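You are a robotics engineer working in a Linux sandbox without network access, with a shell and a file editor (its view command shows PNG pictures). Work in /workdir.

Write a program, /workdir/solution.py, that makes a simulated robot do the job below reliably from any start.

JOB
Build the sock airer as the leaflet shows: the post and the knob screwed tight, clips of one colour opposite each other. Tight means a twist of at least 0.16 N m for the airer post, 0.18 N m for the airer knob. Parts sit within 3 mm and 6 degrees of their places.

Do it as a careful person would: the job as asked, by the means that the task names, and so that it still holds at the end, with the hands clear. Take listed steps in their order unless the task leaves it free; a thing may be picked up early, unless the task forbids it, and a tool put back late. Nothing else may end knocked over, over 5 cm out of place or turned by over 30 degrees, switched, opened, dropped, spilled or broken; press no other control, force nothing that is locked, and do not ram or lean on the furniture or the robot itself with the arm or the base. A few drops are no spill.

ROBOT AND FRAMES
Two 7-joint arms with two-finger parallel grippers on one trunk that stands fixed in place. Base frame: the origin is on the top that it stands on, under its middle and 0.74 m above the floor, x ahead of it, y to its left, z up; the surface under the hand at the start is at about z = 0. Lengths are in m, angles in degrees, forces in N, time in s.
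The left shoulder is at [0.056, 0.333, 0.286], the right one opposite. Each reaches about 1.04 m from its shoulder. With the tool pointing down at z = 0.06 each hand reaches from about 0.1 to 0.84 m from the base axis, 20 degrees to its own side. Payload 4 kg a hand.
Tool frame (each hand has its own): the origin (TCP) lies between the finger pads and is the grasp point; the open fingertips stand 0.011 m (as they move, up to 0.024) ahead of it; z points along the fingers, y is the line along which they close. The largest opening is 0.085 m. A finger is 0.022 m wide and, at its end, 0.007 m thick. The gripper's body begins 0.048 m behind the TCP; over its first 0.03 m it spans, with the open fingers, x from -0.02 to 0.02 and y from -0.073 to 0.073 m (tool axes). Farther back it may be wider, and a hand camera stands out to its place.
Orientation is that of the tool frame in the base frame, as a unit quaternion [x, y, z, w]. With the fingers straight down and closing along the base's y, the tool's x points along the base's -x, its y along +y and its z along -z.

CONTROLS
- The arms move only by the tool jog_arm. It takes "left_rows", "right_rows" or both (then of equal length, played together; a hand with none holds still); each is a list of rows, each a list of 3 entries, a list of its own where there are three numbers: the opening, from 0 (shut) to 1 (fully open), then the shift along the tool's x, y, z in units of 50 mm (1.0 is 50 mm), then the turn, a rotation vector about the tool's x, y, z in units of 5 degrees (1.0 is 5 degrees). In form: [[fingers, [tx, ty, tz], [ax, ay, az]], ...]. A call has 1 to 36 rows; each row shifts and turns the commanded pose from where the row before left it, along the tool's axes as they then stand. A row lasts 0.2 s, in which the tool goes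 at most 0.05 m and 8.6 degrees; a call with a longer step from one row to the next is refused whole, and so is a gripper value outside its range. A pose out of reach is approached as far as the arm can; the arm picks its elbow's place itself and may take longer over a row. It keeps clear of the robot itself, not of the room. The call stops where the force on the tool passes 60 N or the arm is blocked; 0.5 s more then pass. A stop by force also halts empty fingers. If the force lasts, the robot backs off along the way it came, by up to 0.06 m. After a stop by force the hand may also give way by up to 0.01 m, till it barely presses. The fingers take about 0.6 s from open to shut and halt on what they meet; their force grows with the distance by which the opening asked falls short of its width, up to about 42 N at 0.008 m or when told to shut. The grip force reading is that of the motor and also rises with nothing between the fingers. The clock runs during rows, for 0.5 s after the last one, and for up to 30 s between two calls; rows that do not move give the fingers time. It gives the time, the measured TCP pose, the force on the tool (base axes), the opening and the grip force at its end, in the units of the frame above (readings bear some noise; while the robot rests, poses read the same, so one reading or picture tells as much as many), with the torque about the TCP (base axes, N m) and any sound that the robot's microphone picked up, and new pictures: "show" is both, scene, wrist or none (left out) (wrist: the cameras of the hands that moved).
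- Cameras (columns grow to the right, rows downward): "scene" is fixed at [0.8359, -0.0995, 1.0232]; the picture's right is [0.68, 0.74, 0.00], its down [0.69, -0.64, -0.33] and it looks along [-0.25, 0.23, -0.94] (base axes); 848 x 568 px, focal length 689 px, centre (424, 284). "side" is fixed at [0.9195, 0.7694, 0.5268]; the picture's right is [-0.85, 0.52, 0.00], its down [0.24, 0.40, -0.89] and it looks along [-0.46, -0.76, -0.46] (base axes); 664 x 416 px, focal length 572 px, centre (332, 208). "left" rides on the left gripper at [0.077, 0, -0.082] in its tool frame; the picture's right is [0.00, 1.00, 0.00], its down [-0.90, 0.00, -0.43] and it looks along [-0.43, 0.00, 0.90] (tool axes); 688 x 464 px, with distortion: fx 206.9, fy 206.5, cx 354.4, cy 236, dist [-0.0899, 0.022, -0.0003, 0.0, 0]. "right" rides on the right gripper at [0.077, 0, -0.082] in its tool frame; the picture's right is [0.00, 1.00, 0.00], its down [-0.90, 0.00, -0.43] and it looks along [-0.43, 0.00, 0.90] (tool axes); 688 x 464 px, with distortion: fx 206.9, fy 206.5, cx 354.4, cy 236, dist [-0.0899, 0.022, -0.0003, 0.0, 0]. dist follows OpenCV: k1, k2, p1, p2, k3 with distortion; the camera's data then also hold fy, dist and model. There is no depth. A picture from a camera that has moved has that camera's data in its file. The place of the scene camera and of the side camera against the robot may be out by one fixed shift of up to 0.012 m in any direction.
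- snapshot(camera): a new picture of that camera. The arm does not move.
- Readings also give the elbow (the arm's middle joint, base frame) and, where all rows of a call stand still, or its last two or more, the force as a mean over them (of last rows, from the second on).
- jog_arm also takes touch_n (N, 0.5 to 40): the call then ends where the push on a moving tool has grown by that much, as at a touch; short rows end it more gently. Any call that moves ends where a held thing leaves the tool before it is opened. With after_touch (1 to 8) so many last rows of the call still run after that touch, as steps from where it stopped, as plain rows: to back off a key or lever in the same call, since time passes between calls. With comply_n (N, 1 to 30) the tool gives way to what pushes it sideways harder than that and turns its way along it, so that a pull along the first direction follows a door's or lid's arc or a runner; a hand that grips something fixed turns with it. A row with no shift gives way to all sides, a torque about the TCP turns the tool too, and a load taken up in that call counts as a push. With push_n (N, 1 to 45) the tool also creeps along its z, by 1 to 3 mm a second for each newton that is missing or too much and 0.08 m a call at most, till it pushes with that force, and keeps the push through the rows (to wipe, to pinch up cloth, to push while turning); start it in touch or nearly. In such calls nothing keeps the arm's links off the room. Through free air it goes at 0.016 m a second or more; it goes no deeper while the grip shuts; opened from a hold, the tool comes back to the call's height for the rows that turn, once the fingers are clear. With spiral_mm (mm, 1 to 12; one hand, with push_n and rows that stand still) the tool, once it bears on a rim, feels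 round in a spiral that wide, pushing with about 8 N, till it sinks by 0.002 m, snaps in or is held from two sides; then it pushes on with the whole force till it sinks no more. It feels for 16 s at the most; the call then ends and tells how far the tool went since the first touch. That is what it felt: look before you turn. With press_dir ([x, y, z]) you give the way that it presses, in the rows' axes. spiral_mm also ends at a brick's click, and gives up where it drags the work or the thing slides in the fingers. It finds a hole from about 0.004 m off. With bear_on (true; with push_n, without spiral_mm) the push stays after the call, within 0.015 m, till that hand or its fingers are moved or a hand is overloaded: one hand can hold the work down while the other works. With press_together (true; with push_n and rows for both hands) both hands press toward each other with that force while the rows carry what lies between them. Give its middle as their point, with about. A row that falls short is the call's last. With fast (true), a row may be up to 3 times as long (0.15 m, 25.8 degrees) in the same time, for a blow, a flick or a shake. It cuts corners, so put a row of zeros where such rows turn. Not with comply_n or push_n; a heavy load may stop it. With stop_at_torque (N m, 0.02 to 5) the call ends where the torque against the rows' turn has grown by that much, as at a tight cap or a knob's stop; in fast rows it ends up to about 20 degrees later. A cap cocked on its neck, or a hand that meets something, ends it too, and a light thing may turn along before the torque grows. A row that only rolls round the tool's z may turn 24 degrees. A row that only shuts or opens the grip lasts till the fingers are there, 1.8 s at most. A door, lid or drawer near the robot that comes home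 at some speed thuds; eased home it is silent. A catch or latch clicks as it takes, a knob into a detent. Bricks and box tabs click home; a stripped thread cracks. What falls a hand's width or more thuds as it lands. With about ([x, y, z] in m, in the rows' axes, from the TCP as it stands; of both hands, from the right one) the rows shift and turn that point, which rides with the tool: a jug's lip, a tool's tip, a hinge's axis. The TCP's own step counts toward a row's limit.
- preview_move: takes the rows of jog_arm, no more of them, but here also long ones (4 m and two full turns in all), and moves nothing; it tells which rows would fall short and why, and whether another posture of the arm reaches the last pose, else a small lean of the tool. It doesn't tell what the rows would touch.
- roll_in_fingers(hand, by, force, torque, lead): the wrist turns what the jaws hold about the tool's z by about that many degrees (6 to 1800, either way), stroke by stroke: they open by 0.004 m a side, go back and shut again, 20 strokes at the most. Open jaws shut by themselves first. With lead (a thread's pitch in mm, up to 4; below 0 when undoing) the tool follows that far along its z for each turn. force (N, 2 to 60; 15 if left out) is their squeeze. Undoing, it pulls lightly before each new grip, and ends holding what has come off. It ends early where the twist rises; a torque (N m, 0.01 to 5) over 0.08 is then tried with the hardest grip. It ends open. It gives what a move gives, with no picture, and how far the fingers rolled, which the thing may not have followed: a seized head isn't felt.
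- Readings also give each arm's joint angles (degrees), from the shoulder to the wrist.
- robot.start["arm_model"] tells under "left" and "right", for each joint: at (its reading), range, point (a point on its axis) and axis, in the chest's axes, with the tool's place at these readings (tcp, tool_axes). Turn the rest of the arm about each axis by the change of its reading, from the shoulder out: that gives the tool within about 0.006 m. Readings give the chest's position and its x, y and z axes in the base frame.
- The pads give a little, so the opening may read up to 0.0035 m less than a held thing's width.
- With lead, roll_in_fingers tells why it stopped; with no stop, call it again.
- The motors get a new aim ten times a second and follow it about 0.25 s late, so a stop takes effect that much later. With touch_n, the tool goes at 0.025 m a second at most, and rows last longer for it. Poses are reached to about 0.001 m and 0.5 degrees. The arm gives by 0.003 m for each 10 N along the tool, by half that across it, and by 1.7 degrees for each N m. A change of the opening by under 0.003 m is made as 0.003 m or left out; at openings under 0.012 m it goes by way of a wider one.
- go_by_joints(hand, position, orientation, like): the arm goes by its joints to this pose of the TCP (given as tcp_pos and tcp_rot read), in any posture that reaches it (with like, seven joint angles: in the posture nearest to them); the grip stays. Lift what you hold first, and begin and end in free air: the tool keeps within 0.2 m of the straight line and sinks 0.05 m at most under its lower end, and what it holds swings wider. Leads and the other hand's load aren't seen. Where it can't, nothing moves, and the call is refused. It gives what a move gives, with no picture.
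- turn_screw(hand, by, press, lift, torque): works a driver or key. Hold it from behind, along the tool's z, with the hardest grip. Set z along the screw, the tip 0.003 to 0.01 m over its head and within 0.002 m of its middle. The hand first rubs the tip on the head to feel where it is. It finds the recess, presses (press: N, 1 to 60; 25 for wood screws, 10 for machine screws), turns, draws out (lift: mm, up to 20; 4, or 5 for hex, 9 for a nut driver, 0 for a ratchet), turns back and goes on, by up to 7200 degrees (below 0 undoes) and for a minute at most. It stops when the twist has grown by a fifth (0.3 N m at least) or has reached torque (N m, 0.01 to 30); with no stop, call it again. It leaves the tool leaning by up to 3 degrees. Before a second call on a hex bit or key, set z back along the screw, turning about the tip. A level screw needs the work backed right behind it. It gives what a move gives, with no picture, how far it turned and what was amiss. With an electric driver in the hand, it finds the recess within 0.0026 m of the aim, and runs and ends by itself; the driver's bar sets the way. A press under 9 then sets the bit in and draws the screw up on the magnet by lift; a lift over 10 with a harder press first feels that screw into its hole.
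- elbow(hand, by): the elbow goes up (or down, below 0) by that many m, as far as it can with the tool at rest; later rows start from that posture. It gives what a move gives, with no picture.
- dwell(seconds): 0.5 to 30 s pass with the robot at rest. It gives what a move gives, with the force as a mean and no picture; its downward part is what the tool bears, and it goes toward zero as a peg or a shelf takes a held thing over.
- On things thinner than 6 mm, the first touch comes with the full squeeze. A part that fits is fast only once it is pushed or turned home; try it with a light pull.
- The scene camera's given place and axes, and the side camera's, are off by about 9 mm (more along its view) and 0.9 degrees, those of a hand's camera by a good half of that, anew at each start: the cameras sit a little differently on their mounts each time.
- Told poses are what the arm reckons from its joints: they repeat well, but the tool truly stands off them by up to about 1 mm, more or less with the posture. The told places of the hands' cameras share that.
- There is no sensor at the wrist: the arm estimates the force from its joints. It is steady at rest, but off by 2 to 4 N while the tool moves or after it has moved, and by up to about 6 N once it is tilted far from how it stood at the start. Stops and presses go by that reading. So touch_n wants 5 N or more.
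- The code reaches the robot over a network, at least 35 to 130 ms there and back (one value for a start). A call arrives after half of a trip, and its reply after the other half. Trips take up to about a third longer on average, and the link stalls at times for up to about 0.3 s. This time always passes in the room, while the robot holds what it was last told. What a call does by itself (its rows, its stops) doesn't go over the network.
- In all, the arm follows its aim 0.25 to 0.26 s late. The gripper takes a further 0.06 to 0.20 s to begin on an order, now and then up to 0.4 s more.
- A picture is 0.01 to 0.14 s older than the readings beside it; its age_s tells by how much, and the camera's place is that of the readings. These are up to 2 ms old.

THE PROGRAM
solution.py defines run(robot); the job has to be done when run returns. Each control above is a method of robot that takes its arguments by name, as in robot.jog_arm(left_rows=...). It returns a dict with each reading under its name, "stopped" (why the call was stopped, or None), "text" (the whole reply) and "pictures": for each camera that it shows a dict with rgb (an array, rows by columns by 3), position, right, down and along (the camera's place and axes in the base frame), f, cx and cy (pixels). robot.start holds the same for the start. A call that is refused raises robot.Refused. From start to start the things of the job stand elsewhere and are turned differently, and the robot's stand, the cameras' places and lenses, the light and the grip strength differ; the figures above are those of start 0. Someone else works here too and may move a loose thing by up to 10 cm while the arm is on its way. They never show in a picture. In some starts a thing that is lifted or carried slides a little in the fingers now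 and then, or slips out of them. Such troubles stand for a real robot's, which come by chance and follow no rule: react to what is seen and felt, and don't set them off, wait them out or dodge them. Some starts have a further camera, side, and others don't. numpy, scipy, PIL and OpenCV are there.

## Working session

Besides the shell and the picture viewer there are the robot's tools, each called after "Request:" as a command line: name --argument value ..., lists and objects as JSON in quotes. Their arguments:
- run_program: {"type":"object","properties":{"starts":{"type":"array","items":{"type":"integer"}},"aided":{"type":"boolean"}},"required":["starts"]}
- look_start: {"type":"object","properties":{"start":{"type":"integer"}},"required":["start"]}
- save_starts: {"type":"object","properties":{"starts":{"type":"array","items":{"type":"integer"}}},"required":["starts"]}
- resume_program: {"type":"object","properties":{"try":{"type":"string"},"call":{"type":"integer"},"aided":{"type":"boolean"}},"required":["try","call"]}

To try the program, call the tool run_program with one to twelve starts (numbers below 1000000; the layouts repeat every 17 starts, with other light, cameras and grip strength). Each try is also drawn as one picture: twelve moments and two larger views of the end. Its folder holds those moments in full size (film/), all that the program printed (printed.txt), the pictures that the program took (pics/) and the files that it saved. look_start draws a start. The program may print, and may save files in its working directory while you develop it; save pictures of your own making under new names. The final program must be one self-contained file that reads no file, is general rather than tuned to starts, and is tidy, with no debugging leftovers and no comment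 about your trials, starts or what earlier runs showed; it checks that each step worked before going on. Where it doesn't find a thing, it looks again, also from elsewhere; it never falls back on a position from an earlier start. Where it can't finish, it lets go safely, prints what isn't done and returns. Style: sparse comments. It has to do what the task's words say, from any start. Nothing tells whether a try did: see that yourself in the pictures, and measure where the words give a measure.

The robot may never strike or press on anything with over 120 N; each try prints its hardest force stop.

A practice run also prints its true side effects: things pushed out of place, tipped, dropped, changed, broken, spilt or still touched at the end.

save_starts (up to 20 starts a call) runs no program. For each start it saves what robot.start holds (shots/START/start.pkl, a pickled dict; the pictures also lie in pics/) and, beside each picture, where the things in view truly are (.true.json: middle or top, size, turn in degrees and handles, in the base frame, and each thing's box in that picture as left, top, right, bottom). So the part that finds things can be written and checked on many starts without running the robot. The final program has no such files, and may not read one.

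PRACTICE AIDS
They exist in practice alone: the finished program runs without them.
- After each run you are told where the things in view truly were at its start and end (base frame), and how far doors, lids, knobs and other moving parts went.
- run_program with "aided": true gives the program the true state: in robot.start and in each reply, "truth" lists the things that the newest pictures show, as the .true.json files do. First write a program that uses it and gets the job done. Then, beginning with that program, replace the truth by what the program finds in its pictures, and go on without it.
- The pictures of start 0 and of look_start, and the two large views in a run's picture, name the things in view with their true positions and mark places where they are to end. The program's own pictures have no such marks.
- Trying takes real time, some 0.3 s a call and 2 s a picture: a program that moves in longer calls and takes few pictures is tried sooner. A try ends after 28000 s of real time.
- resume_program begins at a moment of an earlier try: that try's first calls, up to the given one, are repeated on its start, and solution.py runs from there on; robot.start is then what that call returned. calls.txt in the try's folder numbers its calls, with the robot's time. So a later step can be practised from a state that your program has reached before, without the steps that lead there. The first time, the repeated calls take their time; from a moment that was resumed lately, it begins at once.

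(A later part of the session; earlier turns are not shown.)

```bash
cd /workdir && ls && wc -l src/*.py
```

```text
__pycache__
build.py
cal0.py
cal1.py
dev.py
devlib.py
dv.py
ed.py
fix0_left.npy
fix0_right.npy
frozen
kin.py
lay.py
lg.sh
m0_right.npy
mont.py
pics
runs
shots
sim1.py
solution.py
src
src_v1
src_v2
src_v3
start0
stat1.py
stub.sh
t_bal.py
t_cal.py
t_cal2.py
t_cal3.py
t_cal4.py
t_cap.py
t_foot.py
t_knob.py
t_knob2.py
t_knob3.py
t_knob4.py
t_lay.py
t_share.py
t_sits.py
t_tint.py
tru.py
view
vis0.py
yaws.py
  379 src/a_core.py
   36 src/b_parts.py
  213 src/c_hand.py
  125 src/d_find.py
  501 src/e_job.py
 1254 total
```

```bash
cd /workdir && cat src/a_core.py src/b_parts.py
```

```text
"""Builds the sock airer. Lengths are in mm, angles in degrees, poses are 4x4 matrices."""
import itertools
from contextlib import suppress
from functools import partial

import cv2
import numpy as np
from scipy.spatial.transform import Rotation

inv = np.linalg.inv
norm = np.linalg.norm


class Trouble(Exception):
    """A step did not work out."""


# ---------------------------------------------------------------- geometry

def frame(at, axes=np.eye(3)):
    pose = np.eye(4)
    pose[:3, :3], pose[:3, 3] = axes, at
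    return pose


def shift(x=0.0, y=0.0, z=0.0):
    return frame((x, y, z))


def twist(six):
    return frame(six[:3], Rotation.from_rotvec(np.radians(six[3:])).as_matrix())


def untwist(pose):
    return np.r_[pose[:3, 3], np.degrees(Rotation.from_matrix(pose[:3, :3]).as_rotvec())]


def yaw(angle):
    return twist([0, 0, 0, 0, 0, angle])


def pitch(angle):
    return twist([0, 0, 0, 0, angle, 0])


def place(xy, z, heading=0.0):
    return frame((xy[0], xy[1], z)) @ yaw(heading)


def carry(pose, points):
    return np.asarray(points) @ pose[:3, :3].T + pose[:3, 3]


def bearing(vector):
    return np.degrees(np.arctan2(vector[1], vector[0]))


def wrap(angle, period=360):
    return (angle + period / 2) % period - period / 2


def tilt(pose):
    return np.degrees(np.arccos(np.clip(pose[2, 2], -1, 1)))


def pointing(at, heading, lean=0.0):
    """Tool pose with the fingers down; the camera trails the heading and a lean raises it."""
    return frame(at) @ yaw(heading) @ pitch(180 + lean)


# ---------------------------------------------------------------- shapes

class Shape:
    """The edges and the bulk of a thing, in its own frame."""

    def __init__(self):
        self.fixed, self.lathes, self.boxes = [np.zeros((0, 6))], [], []

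    def line(self, start, end, step=2.0):
        start, run = np.array(start, float), np.subtract(end, start)
        count = max(2, int(norm(run) / step))
        along = np.linspace(1.5, norm(run) - 1.5, count)[:, None] / norm(run)
        self.fixed.append(np.c_[start + along * run, np.tile(run / norm(run), (count, 1))])
        return self

    def loop(self, corners):
        for start, end in zip(corners, corners[1:] + corners[:1]):
            self.line(start, end)
        return self

    def square(self, x, y, z, half):
        return self.loop([(x + a * half, y + b * half, z) for a, b in ((1, 1), (-1, 1), (-1, -1), (1, -1))])

    @staticmethod
    def circle(radius, z, x=0.0):
        turn = np.linspace(0, 2 * np.pi, int(np.clip(4 * radius, 20, 140)), endpoint=False)
        c, s = np.cos(turn), np.sin(turn)
        return np.c_[x + radius * c, radius * s, z + 0 * c, -s, c, 0 * c]

    def ring(self, radius, z, x=0.0):
        self.fixed.append(self.circle(radius, z, x))
        return self

    def join(self, other, pose):
        """Takes over the fixed edges of another shape."""
        for rows in other.fixed:
            self.fixed.append(np.c_[carry(pose, rows[:, :3]), rows[:, 3:] @ pose[:3, :3].T])
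        return self

    def lathe(self, *profile, x=0.0):
        """A round body, given as (radius, z) from the bottom up; its outline counts as edges."""
        self.lathes.append((np.array(profile, float), x))
        return self

    def box(self, low, high):
        self.boxes.append((np.array(low, float), np.array(high, float)))
        return self

    def crown(self, radius):
        """Points round the top of the round body."""
        return self.circle(radius, self.lathes[0][0][-1, 1])[:, :3]

    def outline(self, eye):
        for profile, x in self.lathes:
            off = eye[:2] - (x, 0)
            closed = np.r_[[(0, profile[0, 1])], profile, [(0, profile[-1, 1])]]
            steps = np.diff(closed, axis=0)
            for (radius, z), before, after in zip(profile, steps, steps[1:]):
                rim = self.circle(radius, z, x)
                outward = np.c_[rim[:, 4], -rim[:, 3]] @ off - radius
                facing = [dz * outward - dr * (eye[2] - z) > 0 for dr, dz in (before, after)]
                yield rim[facing[0] != facing[1]]
                if after[1] > 3.5:
                    slope = after[0] / after[1]
                    rise = np.arange(1.5, after[1] - 1, 2.0)
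                    r = radius + slope * rise
                    cosine = (r + slope * (eye[2] - z - rise)) / max(norm(off), 1e-6)
                    r, rise, cosine = (v[np.abs(cosine) < 0.98] for v in (r, rise, cosine))
                    for side in (-1, 1):
                        turn = np.arctan2(off[1], off[0]) + side * np.arccos(cosine)
                        c, s = np.cos(turn), np.sin(turn)
                        yield np.c_[x + r * c, r * s, z + rise, slope * c, slope * s, 1 + 0 * c]

    def edges(self, eye):
        """Points and directions of the edges, as far as the eye's place decides on them."""
        rows = np.concatenate(self.fixed + list(self.outline(eye)))
        return rows[:, :3], rows[:, 3:]

    def contains(self, points, skin=0.25):
        inside = np.zeros(points.shape[:-1], bool)
        for low, high in self.boxes:
            inside |= ((points > low + skin) & (points < high - skin)).all(-1)
        for profile, x in self.lathes:
            limit = np.minimum(*(np.interp(points[..., 2] + dz, profile[:, 1], profile[:, 0], 0, 0)
                                 for dz in (-skin, skin)))
            inside |= np.hypot(points[..., 0] - x, points[..., 1]) < limit - skin
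        return inside


def finger_reach(gap):
    """How far the fingertips stand ahead of the TCP."""
    return np.sqrt(57.15 ** 2 - (gap / 2 - 5.6) ** 2) - 32.8


def gripper_shape(gap):
    shape, tip, half = Shape(), finger_reach(gap), gap / 2
    for low, high in ((half - 0.5, half + 9), (-half - 9, -half + 0.5)):
        shape.box((-12, low, -60), (12, high, tip + 0.5))
    for low, high in ((half + 6, half + 17), (-half - 17, -half - 6)):
        shape.box((-10, low, -60), (10, high, tip - 15))
    for low, high in ((half + 1, half + 40), (-half - 40, -half - 1)):
        shape.box((-20, low, -60), (20, high, tip - 42))
    return shape.box((-22, -75, -130), (22, 75, -47))


# ---------------------------------------------------------------- seeing

TABLE_COLOUR = np.array([100, 120, 108], np.float32)
COLOURS = {  # hue, saturation and value, once the table is balanced to TABLE_COLOUR
    'teal': ((168, 0.33, 25), (196, 1, 999)),
    'yellow': ((46, 0.42, 80), (68, 1, 999)),
    'wood': ((28, 0.30, 70), (46, 0.70, 999)),
    'orange': ((12, 0.42, 70), (44, 1, 999)),
    'blue': ((203, 0.38, 80), (232, 1, 999)),
    'white': ((0, 0, 158), (360, 0.2, 999)),
    'grey': ((172, 0.06, 35), (250, 0.45, 150)),
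}
AREA = np.array([(300, -640), (720, 640)])
CELL = 1.5


def camera_pose(picture):
    axes = np.array([picture['right'], picture['down'], picture['along']]).T
    return frame(1000 * np.array(picture['position']), Rotation.from_matrix(axes).as_matrix())


class View:
    """One picture of a hand camera."""

    def __init__(self, picture, bracket, gap, mount):
        self.told = camera_pose(picture)
        self.pose = self.told @ twist(mount)
        self.depth_doubt = 0 if mount.any() else 15
        self.tool = self.told @ inv(bracket)
        self.screens = [(gripper_shape(gap), self.tool)]
        self.focal = np.array([picture['f'], picture.get('fy', picture['f'])])
        self.centre = np.array([picture['cx'], picture['cy']])
        self.lens = np.array(picture.get('dist', np.zeros(5)), float)
        self.rgb = picture['rgb'].astype(np.float32)
        top = cv2.blur(self.plan(0), (3, 3))[30:220:2, ::2]
        lit = top[top.min(2) > 35]
        if len(lit) > 200:
            green = np.log(lit) @ (-1, 2, -1)
            self.rgb *= TABLE_COLOUR / np.median(lit[np.abs(green - np.sort(green)[int(0.85 * len(lit))]) < 0.07], axis=0)
        smooth = cv2.GaussianBlur(self.rgb, (0, 0), 0.6)
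        self.dv, self.du = np.gradient(smooth, axis=(0, 1))
        uu, vv, uv = ((a * b).mean(2) for a, b in ((self.du, self.du), (self.dv, self.dv), (self.du, self.dv)))
        size = np.sqrt(uu + vv) + 1e-3
        self.grain = cv2.GaussianBlur(np.dstack([uu - vv, 2 * uv]) / (size * (size + 7))[..., None], (0, 0), 0.7)

    def pixels(self, points):
        seen = (np.asarray(points) - self.pose[:3, 3]) @ self.pose[:3, :3]
        flat = np.clip(seen[..., :2] / np.maximum(seen[..., 2:], 1.0), -9, 9)
        x, y = flat[..., 0], flat[..., 1]
        k1, k2, p1, p2, k3 = self.lens
        r = x * x + y * y
        gain = 1 + r * (k1 + r * (k2 + r * k3))
        bent = [x * gain + 2 * p1 * x * y + p2 * (r + 2 * x * x), y * gain + p1 * (r + 2 * y * y) + 2 * p2 * x * y]
        return np.stack(bent, -1) * self.focal + self.centre

    def sample(self, image, pixels):
        pixels = np.clip(pixels, -9, 9999).astype(np.float32)
        return cv2.remap(image, pixels[..., 0], pixels[..., 1], cv2.INTER_CUBIC)

    def plan(self, z):
        """The work area at height z, as seen from above."""
        x, y = np.meshgrid(*(np.arange(low, high, CELL) for low, high in AREA.T), indexing='ij')
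        return self.sample(self.rgb, self.pixels(np.dstack([x, y, z + 0 * x])))

    @staticmethod
    def coloured(rgb, colour):
        low, high = COLOURS[colour]
        return cv2.inRange(cv2.cvtColor(np.maximum(rgb, 0), cv2.COLOR_RGB2HSV), low, high)

    def share(self, colour, points):
        """How many of these points show this colour, from 0 to 1."""
        return np.mean(self.coloured(self.sample(self.rgb, self.pixels(points)[None]), colour) > 0)

    def blobs(self, colour, z, least, most):
        """Outlines of the patches of this colour and size (mm2) at height z, largest first."""
        mask = self.coloured(cv2.GaussianBlur(self.plan(z), (0, 0), 0.8), colour)
        mask = cv2.morphologyEx(mask, cv2.MORPH_OPEN, np.ones((2, 2), np.uint8))
        found = cv2.findContours(mask, cv2.RETR_EXTERNAL, cv2.CHAIN_APPROX_NONE)[0]
        found = [c for c in found if least < cv2.contourArea(c) * CELL ** 2 < most]
        found = [AREA[0] + CELL * c[:, 0, ::-1] for c in sorted(found, key=cv2.contourArea, reverse=True)]
        return [outline for outline in found if norm(outline.mean(0) - self.pose[:2, 3]) < 1.1 * (self.pose[2, 3] - z)]

    def visible(self, points, things):
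        eye = self.pose[:3, 3]
        ray = eye - points
        length = norm(ray, axis=1)[:, None]
        way = np.minimum(np.r_[0.7, 1.4, 2.2, 3:20:1.3, 20:300:3.0] / length, 1)
        path = points[:, None] + way[..., None] * ray[:, None]
        pixels = self.pixels(points)
        clear = ((pixels > 6) & (pixels < np.array(self.rgb.shape[1::-1]) - 7)).all(1)
        for shape, pose in self.screens + things:
            clear &= ~shape.contains(carry(inv(pose), path)).any(1)
        return clear

    def edges(self, shape, pose, among):
        """The visible edge points of a shape and their normals in the picture."""
        points, along = shape.edges(carry(inv(pose), self.pose[:3, 3]))
        points, along = carry(pose, points), along @ pose[:3, :3].T
        keep = self.visible(points, [(shape, pose), *among])
        points, along = points[keep], along[keep]
        normal = (self.pixels(points + 0.1 * along) - self.pixels(points))[:, ::-1] * (1, -1)
        return points, normal / (norm(normal, axis=1)[:, None] + 1e-9)

    def trace(self, points, normal, reach):
        """Where the picture's edges lie near these points, their weight, and their bright side."""
        offsets = np.arange(-reach - 1.5, reach + 1.6, 0.25)
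        base = self.pixels(points)
        slope = 0
        for aside in (-0.8, 0, 0.8):
            line = (base + aside * normal[:, ::-1] * (1, -1))[:, None] + offsets[:, None] * normal[:, None]
            slope += (self.sample(self.du, line) * normal[:, :1, None]
                      + self.sample(self.dv, line) * normal[:, 1:, None]) / 3
        size = np.sqrt((slope ** 2).mean(2))
        peaks = (size >= np.roll(size, 1, 1)) & (size >= np.roll(size, -1, 1)) & (np.abs(offsets) <= reach)
        merit = size * peaks * np.exp(-(offsets / reach) ** 2)
        best, rows = merit.argmax(1), np.arange(len(points))
        height = size[rows, best] * (merit.max(1) > 0)
        crest = np.maximum(size - 0.7 * height[:, None], 0) * (np.abs(offsets - offsets[best, None]) < 1.3) + 1e-9
        found = base + ((crest @ offsets) / crest.sum(1))[:, None] * normal
        return found, np.where(height > 2, height / (height + 6), 0), np.sign(slope[rows, best].sum(1))


def oblong(outline):
    """Middle, heading of the long side, length and width of the box round an outline."""
    middle, sides, angle = cv2.minAreaRect(outline.astype(np.float32))
    return np.array(middle), angle + 90 * (sides[0] < sides[1]), max(sides), min(sides)


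def search(shape, pose, views, span, about, among=()):
    """The pose within +-span, along and round the axes of about, whose edges the views show best."""
    seen = []
    for view in views:
        points, normal = view.edges(shape, pose, among)
        every = 1 + len(points) // 130
        points, (u, v) = points[::every], normal[::every].T
        if len(points):
            seen.append((view, carry(inv(about), points), np.c_[u * u - v * v, 2 * u * v]))
    if not seen or not np.any(span):
        return pose
    sweep = np.zeros(6)
    for (view, local, _), axis in itertools.product(seen, np.flatnonzero(span)):
        moved = view.pixels(carry(about @ twist(np.eye(6)[axis]), local)) - view.pixels(carry(about, local))
        sweep[axis] = max(sweep[axis], np.median(norm(moved, axis=1)) * span[axis])
    stride = 1.4
    while np.prod(2 * np.ceil(sweep / stride) + 1) > 20000:
        stride *= 1.1
    counts = np.ceil(sweep / stride).astype(int)
    grid = np.array(list(itertools.product(*(np.linspace(-s, s, 2 * n + 1) for s, n in zip(span, counts)))))
    turns = Rotation.from_rotvec(np.radians(grid[:, 3:])).as_matrix()
    score = -0.02 * ((grid / np.maximum(span, 1e-9)) ** 2).sum(1)
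    for view, local, weights in seen:
        for start in range(0, len(grid), 2000):
            part = slice(start, start + 2000)
            moved = local @ turns[part].transpose(0, 2, 1) + grid[part, None, :3]
            grain = view.sample(view.grain, view.pixels(carry(about, moved)))
            score[part] += (grain * weights).sum((1, 2)) / sum(len(s[1]) for s in seen)
    return about @ twist(grid[score.argmax()]) @ inv(about) @ pose


def fit(shape, pose, views, sigma, span=np.zeros(6), about=None, among=(), mount=None):
    """Fits a shape's edges to the views; gives its pose and the share of the edges that are there.

    sigma is how far the pose may be off along and round the axes of about (the shape's own if left out).
    With mount, the camera's error on its mount is fitted as well, in place.
    """
    about = pose if about is None else about
    sigma, origin = np.array(sigma, float), inv(about) @ pose
    free = np.flatnonzero(sigma)
    six = untwist(inv(about) @ search(shape, pose, views, np.array(span, float), about, among) @ inv(origin))
    state = np.r_[six[free], 0, [] if mount is None else mount]
    spread = np.r_[sigma[free], 0.3, [] if mount is None else [6, 6, 6, 1, 1, 1]]

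    def unpack(state):
        six[free] = state[:len(free)]
        if mount is not None:
            mount[:] = state[-6:]
            for view in views:
                view.pose = view.told @ twist(mount)
        return about @ twist(six) @ origin

    def misses(state):
        pose = unpack(state)
        return np.concatenate([((view.pixels(carry(pose, local)) - found) * normal).sum(1) - state[len(free)] * side
                               for view, local, normal, found, side in traced])

    for reach in (3.5, 2.5, 1.5, 1.25):
        pose, traced, weights = unpack(state), [], []
        for view in views:
            points, normal = view.edges(shape, pose, among)
            if len(points):
                found, weight, side = view.trace(points, normal, reach)
                traced.append((view, carry(inv(pose), points), normal, found, side))
                weights.append(weight)
        if sum(map(len, weights)) < 12:
            return pose, 0.0
        weights, miss = np.concatenate(weights), misses(state)
        slopes = np.array([(misses(state + 0.01 * unit) - miss) / 0.01 for unit in np.eye(len(state))])
        step = np.zeros(len(state))
        for _ in range(8):
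            trust = 500 * len(traced) / len(miss) * weights ** 2 / (1 + (4 * (miss + step @ slopes) / reach) ** 2) ** 1.5
            step = -np.linalg.solve((slopes * trust) @ slopes.T + np.diag(spread ** -2),
                                    slopes @ (trust * miss) + state / spread ** 2)
        state = state + step
    return unpack(state), float(np.mean((weights > 0) & (np.abs(misses(state)) < 0.7)))


# ---------------------------------------------------------------- the parts, z up from their bottom

FLOOR, RACK = 4, 74
BOSS, STUD_TOP, COLLAR, HUB_TOP, ARM_TOP, DISC_TOP, POST_TOP, KNOB_TOP = 28, 42, 118, 138, 148, 158, 172, 197
SOCKET, EYE = 18, 85

FOOT_PROFILE = [(62, 0), (64, 2), (64, 11.5), (61, 14.5), (14, 16.5), (14, BOSS)]
POST_PROFILE = [(10.5, 0), (11, 0.5), (11, 68.2), (14.8, 68.2), (14.8, 88.5), (13.5, 90), (6, 90), (6, 126.7),
                (4.7, 128), (3.7, 128), (3.7, 144)]
CAP_PROFILE = [(12.9, 66), (13, 75.5), (11, 78)]

FOOT = Shape().lathe(*FOOT_PROFILE, (4.7, BOSS), (4.7, STUD_TOP)).ring(14, BOSS)
POST = Shape().lathe(*POST_PROFILE).ring(11, 18)
HUB = Shape().box((-28, -28, 0), (28, 28, 20)).square(0, 0, 20, 28).square(0, 0, 20, 6.3)
ARM = Shape().box((-6, -6.5, 18), (74, 6.5, 28)).box((-5, -5, 0), (5, 5, 18)).lathe((14, 18), (14, 28), x=EYE)
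ARM.ring(9.5, 28, EYE).line((-6, -6.5, 28), (-6, 6.5, 28))
DISC = Shape().lathe((26.8, 0), (26.8, 8.8), (26, 10)).ring(6.25, 10)
KNOB = Shape().lathe((14.5, 0), (15.1, 2.5), (14.9, 19), (13.1, 21)).ring(13.1, 21)
CAP = Shape().lathe(*CAP_PROFILE)
CLIP = Shape().lathe(*CAP_PROFILE).ring(11.3, 78.5).box((-2.5, -5, 0), (2.5, 5, 50))
for side in (-1, 1):
    HUB.square(SOCKET * side, 0, 20, 5.3).square(0, SOCKET * side, 20, 5.3)
    ARM.line((-6, 6.5 * side, 28), (72, 6.5 * side, 28))
    CLIP.line((2.5 * side, -5, 0), (2.5 * side, 5, 0), 1.0)
    CLIP.line((2.5 * side, -5, 0), (6.2 * side, -5, 45), 4.0).line((2.5 * side, 5, 0), (6.2 * side, 5, 45), 4.0)
ARM_SEATS = [yaw(90 * number) @ shift(SOCKET, 0, ARM_TOP - 28) for number in range(4)]


def cross_of(arm_seats):
    """The lock disc and the arms under it, as one shape that stands on the table."""
    shape = Shape().lathe((26.8, ARM_TOP), (26.8, DISC_TOP - 1.2), (26, DISC_TOP))
    for seat in arm_seats:
        shape.join(ARM, seat)
    return shape
```

```bash
cd /workdir && cat src/c_hand.py src/d_find.py
```

```text
# ---------------------------------------------------------------- moving

CLEAR = 235  # TCP height at which empty fingers pass over everything
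FULL_GAP, PALM = 85, 48
WRIST, REACH = 310, 708  # from the TCP back to the wrist; from the shoulder to the wrist
HOME = np.array([0, 15, 0, 85, 0, 80, 0])  # joint angles with room to all sides
BULK = [(77, 0, -82), (0, 50, -60), (0, -50, -60), (50, 25, -160), (50, -25, -160)]  # the hand ends 25 beyond these


def heading_of(tool):
    return bearing(tool[:2, 1]) - 90


def raised(pose, height):
    return shift(z=max(0, height - pose[2, 3])) @ pose


def ahead(tool, distance, aside=0):
    """The tool pose moved level, along and across its heading."""
    return frame(carry(yaw(heading_of(tool)), (distance, aside, 0))) @ tool


def viewpoint(point, distance, heading, lead=0.12):
    """The tool pose whose camera is this far above a point; lead is the slope of the line of sight."""
    return pointing(point, heading) @ shift(-77 + lead * distance, 0, 82 - distance)


class Hand:
    def __init__(self, robot, side):
        self.robot, self.side = robot, side
        self.mount, self.skew, self.opening = np.zeros(6), np.eye(4), 1.0
        self.load, self.held, self.width, self.source = None, np.eye(4), 0.0, None
        self.read(robot.start)
        self.bracket = inv(self.pose) @ camera_pose(robot.start['pictures'][side])
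        self.model, self.chest = robot.start['arm_model'][side], 1000 * np.array(robot.start['chest position'])
        self.shoulder = self.chest + 1000 * np.array(self.model['point'][1])
        self.roll_sign = -np.sign(np.dot(self.model['axis'][6], self.model['tool_axes'][2]))

    def read(self, reply):
        def get(name):
            return np.array(reply[f'{self.side}_{name}'], float)

        self.aim = self.pose = frame(1000 * get('tcp_pos'), Rotation.from_quat(get('tcp_rot')).as_matrix()) @ self.skew
        self.gap, self.joints = 1000 * get('width'), get('joint angles')
        self.elbow = 1000 * get('elbow')[2]
        self.force, self.torque, self.stopped = get('force'), get('torque'), reply['stopped']

    def call(self, control, **arguments):
        try:
            self.read(getattr(self.robot, control)(**arguments))
        except self.robot.Refused as refusal:
            raise Trouble(f'{control} was refused: {refusal}') from refusal

    def rest(self):
        self.call('dwell', seconds=0.6)

    def play(self, poses, **options):
        """Goes through the poses, one a row. True if nothing stopped the hand."""
        for start in range(0, len(poses), 36):
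            rows, aim = [], self.aim
            for pose in poses[start:start + 36]:
                step = untwist(self.skew @ inv(aim) @ pose @ inv(self.skew))
                rows.append([self.opening, (step[:3] / 50).tolist(), (step[3:] / 5).tolist()])
                aim = pose
            self.call('jog_arm', **{f'{self.side}_rows': rows}, **options)
            if self.load and self.gap < self.width - 5:
                raise Trouble(f'the part has left the {self.side} hand')
            if self.stopped:
                return False
            if self.is_at(aim, 3):
                self.aim = aim
        return True

    def outward(self, point):
        return bearing(np.subtract(point[:2], self.shoulder[:2]))

    def wrist_roll(self, tool):
        """About where the last joint stands at this pose."""
        return wrap(180 + self.roll_sign * (heading_of(tool) - self.outward(tool[:3, 3])))

    def overreach(self, tool):
        wrist = carry(tool, (0, 0, -WRIST)) - self.shoulder
        return max(0, norm(wrist[:2]) - np.sqrt(max(0, REACH ** 2 - wrist[2] ** 2)))

    def within_reach(self, tool):
        return frame(carry(yaw(self.outward(tool[:3, 3])), (-self.overreach(tool), 0, 0))) @ tool

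    def path(self, goal, stride):
        start = self.aim
        turn = wrap(heading_of(goal) - heading_of(start))
        both = self.joints[4] + self.joints[6]
        roll = both + wrap(self.wrist_roll(start) - both) - np.clip(self.joints[4], -35, 35)
        roll += self.roll_sign * (turn - wrap(self.outward(goal[:3, 3]) - self.outward(start[:3, 3])))
        if abs(roll) > 185 and abs(turn) > 12:
            turn -= 360 * self.roll_sign * np.sign(roll)
        rest = untwist(inv(yaw(turn) @ start) @ goal)[3:]
        run = goal[:3, 3] - start[:3, 3]
        count = int(max(1, np.ceil(norm(run) / stride), np.ceil((abs(turn) + norm(rest)) / 8.3)))
        return [frame(start[:3, 3] + part * run, (yaw(part * turn) @ start @ twist([0, 0, 0, *part * rest]))[:3, :3])
                for part in np.arange(1, count + 1) / count]

    def is_at(self, goal, slack):
        off = untwist(inv(goal) @ self.pose)
        return norm(off[:3]) < slack and norm(off[3:]) < 0.6 * slack

    def glide(self, goal, stride, slack):
        if not self.play([self.within_reach(pose) for pose in self.path(goal, stride) + [goal]]):
            raise Trouble(f'the {self.side} hand was stopped: {self.stopped}')
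        return self.is_at(self.within_reach(goal), slack)

    def move(self, goal, stride=38):
        """A straight move through free air."""
        for _ in range(3):
            if self.glide(goal, stride, 2.8):
                return
            self.aim = self.pose
        raise Trouble(f'the {self.side} hand does not get where it should')

    def rise(self, height, stride=38):
        if self.pose[2, 3] < height - 2:
            self.move(raised(self.aim, height), stride)

    def travel(self, goal, height=CLEAR):
        """Up to a safe height, across, and down to the goal."""
        self.rise(height)
        above = raised(goal, max(height, self.aim[2, 3]))
        twisted = (self.joints[5] < 0 or abs(self.joints[4]) > 100) and norm(above[:2, 3] - self.aim[:2, 3]) > 120
        if (twisted and not self.load) or not self.glide(above, 38, 12) or (self.joints[5] < 0 and tilt(above) > 170):
            self.go_home()
            self.move(raised(goal, max(height, CLEAR) + 40))
        if self.elbow < 470:
            self.call('elbow', hand=self.side, by=0.1)
        if not self.is_at(goal, 2.5):
            self.move(goal)

    def pose_at(self, joints):
        pose = frame(self.chest)
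        for point, axis, turn in zip(self.model['point'], self.model['axis'], joints - self.model['at']):
            pivot = frame(1000 * np.array(point))
            pose = pose @ pivot @ twist([0, 0, 0, *turn * np.array(axis)]) @ inv(pivot)
        return pose @ frame(1000 * np.array(self.model['tcp']), np.transpose(self.model['tool_axes']))

    def go_home(self):
        """Straightens a twisted arm, in short hops by its joints."""
        self.glide(raised(self.pose, CLEAR + 40), 38, 12)
        start, hops = self.joints, int(np.abs(HOME - self.joints).max() // 45) + 1
        for like in np.linspace(start, HOME, hops + 1)[1:]:
            goal = raised(self.pose_at(like), CLEAR + 70)
            with suppress(Trouble):
                self.call('go_by_joints', hand=self.side, position=(goal[:3, 3] / 1000).tolist(),
                          orientation=Rotation.from_matrix(goal[:3, :3]).as_quat().tolist(), like=like.tolist())

    def feel(self, goal, stride, push=6):
        """Moves gently toward the goal. True if it got there without touching anything."""
        return self.play(self.path(goal, stride), touch_n=push)

    def set_gap(self, gap):
        self.opening = float(np.clip(gap / FULL_GAP, 0, 1))
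        self.play([self.aim] * 2)

    def withdraw(self):
        self.aim = self.pose
        self.move(shift(z=25) @ self.aim, 10)

    def let_go(self, slack):
        self.load = None
        self.set_gap(self.gap + slack)
        self.withdraw()

    def get_clear(self):
        """Rises after a mishap, with the part if the fingers still have it."""
        self.rest()
        if self.gap < self.width - 5:
            self.load = None
        if not self.load and self.opening == 0:
            self.set_gap(self.gap + 12)
        if self.pose[2, 3] < CLEAR - 5:
            self.glide(shift(z=25) @ self.pose, 10, 3)
            if not self.glide(raised(self.pose, CLEAR), 38, 12):
                self.go_home()

    def put_back(self):
        if self.load:
            self.travel(shift(z=70) @ self.source, CLEAR + 70)
            self.feel(self.source, 2)
            self.let_go(10)

    def snap(self):
        """Takes a picture; from then on the tool's pose is reckoned from the camera's."""
        self.rest()
        view = View(self.robot.snapshot(camera=self.side)['pictures'][self.side], self.bracket, self.gap, self.mount)
        self.skew = self.skew @ inv(self.pose) @ view.tool
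        self.aim = self.pose = view.tool
        return view

    def easy_heading(self, point, headings=range(0, 360, 15)):
        """Of these headings, the nearest one that leaves the wrist room to turn."""
        def effort(heading):
            roll = self.wrist_roll(pointing((*point[:2], 0), heading))
            return abs(roll - self.wrist_roll(self.pose)) + 9 * max(0, abs(roll) - 105)

        return min(headings, key=effort)

    def look(self, point, distance, heading=None, lead=0.12):
        self.travel(viewpoint(point, distance, self.easy_heading(point) if heading is None else heading, lead))
        return self.snap()

    def park(self):
        spot = (450, np.sign(self.shoulder[1]) * 490, 280)
        if norm(self.pose[:3, 3] - spot) > 10:
            self.travel(pointing(spot, self.easy_heading(spot)), 280)


# ---------------------------------------------------------------- finding

SLIDING = (6, 6, 0.5, 0, 0, 0)
TURNING = (6, 6, 0.5, 0, 0, 6)


def best(found, least):
    """The poses among (pose, support) that are supported well enough, the best first."""
    return [pose for pose, support in sorted(found, key=lambda item: -item[1]) if support > least]


def lying(pose):
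    return tilt(pose) > 45


def trays(view):
    return [cv2.boxPoints(cv2.minAreaRect(blob.astype(np.float32))) for blob in view.blobs('grey', 15, 25000, 90000)]


def floor_at(view, xy):
    return FLOOR * any(cv2.pointPolygonTest(tray, tuple(map(float, xy[:2])), False) > 0 for tray in trays(view))


def spot_upright(view, shape, colour, level, areas, z=None, among=(), turn=0):
    """Upright parts at height z or on the floor, whose colour shows best so far above their bottom."""
    found = []
    for blob in view.blobs(colour, level + (FLOOR if z is None else z), *areas)[:6]:
        middle = oblong(blob)[0]
        guess = place(middle, floor_at(view, middle) if z is None else z)
        found.append(fit(shape, guess, [view], (9, 9, 1 + view.depth_doubt, 0, 0, turn),
                         (14, 14, view.depth_doubt, 0, 0, turn), among=among))
    return best(found, 0.5)


def spot_foot(view):
    return spot_upright(view, FOOT, 'white', 12, (6000, 17000), 0)


def spot_hub(view):
    return spot_upright(view, HUB, 'teal', 20, (1300, 7000), turn=45)


def spot_disc(view):
    return spot_upright(view, DISC, 'yellow', 10, (1200, 3800))


def refit_post(view, pose, span=5):
    if not lying(pose):
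        return fit(POST, pose, [view], (9, 9, 2, 0, 0, 0), (2 * span, 2 * span, 0, 0, 0, 0))
    about = place(carry(pose, (0, 0, 60)), pose[2, 3], bearing(pose[:2, 2]))
    return fit(POST, pose, [view], (9, 9, 0.5, 0, 1, 9), (1.5 * span, span, 0, 0, 0, 1.5 * span), about)


def spot_post(view):
    guesses = []
    for blob in view.blobs('wood', 19, 500, 3500)[:3]:
        middle, heading = oblong(blob)[:2]
        guesses += [place(middle, floor_at(view, middle) + 13.3, heading + flip) @ pitch(87) @ shift(z=-43)
                    for flip in (0, 180)]
    guesses += [place(oblong(blob)[0], FLOOR) for blob in view.blobs('wood', FLOOR + 43, 80, 2500)[:3]]
    return best([refit_post(view, guess, 7) for guess in guesses], 0.5)


def spot_knob(view, among):
    """From above the knob is round if it stands; if it lies, it is oblong with the shiny loop beside it."""
    found = []
    beside = np.dstack(np.meshgrid(np.arange(15, 27), np.arange(-7, 8), [0]))
    for blob in view.blobs('teal', 22, 450, 1200):
        middle, heading, length, width = oblong(blob)
        if width < 19 or length > 48 or not view.visible(np.array([(*middle, 22)]), among)[0]:
            continue
        floor = floor_at(view, middle)
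        if width > 27:
            found.append(place(middle, floor))
        else:
            sides = [place(middle, floor + 15, heading + turn) for turn in (90, -90)]
            side = max(sides, key=lambda side: view.sample(view.rgb, view.pixels(carry(side, beside))).mean(2).std())
            found.append(side @ pitch(90) @ shift(z=-10.5))
    return found


def refit_knob(view, pose):
    if not lying(pose):
        return fit(KNOB, pose, [view], SLIDING, (3, 3, 0, 0, 0, 0))
    return fit(KNOB, pose, [view], TURNING, (2, 2, 0, 0, 0, 6), frame(carry(pose, (0, 0, 10))))


def loop_heading(view, axis):
    """The heading of the bare wire loop on the knob, seen from straight above."""
    turn, radius = np.meshgrid(np.radians(np.arange(0, 360, 6)), np.arange(3, 9.5))
    points = np.dstack([axis[0] + radius * np.cos(turn), axis[1] + radius * np.sin(turn), KNOB_TOP - 3 + 0 * turn])
    saturation = cv2.cvtColor(np.maximum(view.sample(view.rgb, view.pixels(points)), 0), cv2.COLOR_RGB2HSV)[..., 1]
    return np.angle(-(saturation * np.exp(2j * turn)).sum(), deg=True) / 2


def spot_arms(view, among):
    found = []
    for blob in view.blobs('white', RACK + 10, 700, 3200)[:8]:
        middle, heading, length, _ = oblong(blob)
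        if 85 < length < 130:
            guesses = [place(middle, RACK - 18, heading + flip) @ shift(-46.5) for flip in (0, 180)]
            found.append(max((fit(ARM, guess, [view], TURNING, (9, 6, 0, 0, 0, 9), guess @ shift(46.5), among)
                              for guess in guesses), key=lambda item: item[1]))
    return best(found, 0.55)


def obstacles(view, own):
    """Points on the trays' rims and on the outlines of the parts other than the one at own."""
    points = [np.zeros((1, 2))]
    for corners in trays(view):
        corners += 3 * (corners.mean(0) - corners) / norm(corners[0] - corners.mean(0))
        points += [np.linspace(a, b, 100) for a, b in zip(corners, np.roll(corners, 1, 0))]
    for colour in ('teal', 'yellow', 'wood'):
        points += [blob for blob in view.blobs(colour, 18, 200, 7000)
                   if cv2.pointPolygonTest(blob.astype(np.float32), tuple(map(float, own[:2])), True) < -3]
    return np.concatenate(points)


def room(tool, gap, points):
    """How far the fingers stay from the nearest of these points."""
    tips = place(carry(tool, (0, 0, finger_reach(gap) - 6)), 0, heading_of(tool))
    x, y = np.abs(carry(inv(tips), np.c_[points, 0 * points[:, 0]])[:, :2]).T
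    return np.maximum(x - 13, np.abs(y - gap / 2 - 2) - 6).min()
```

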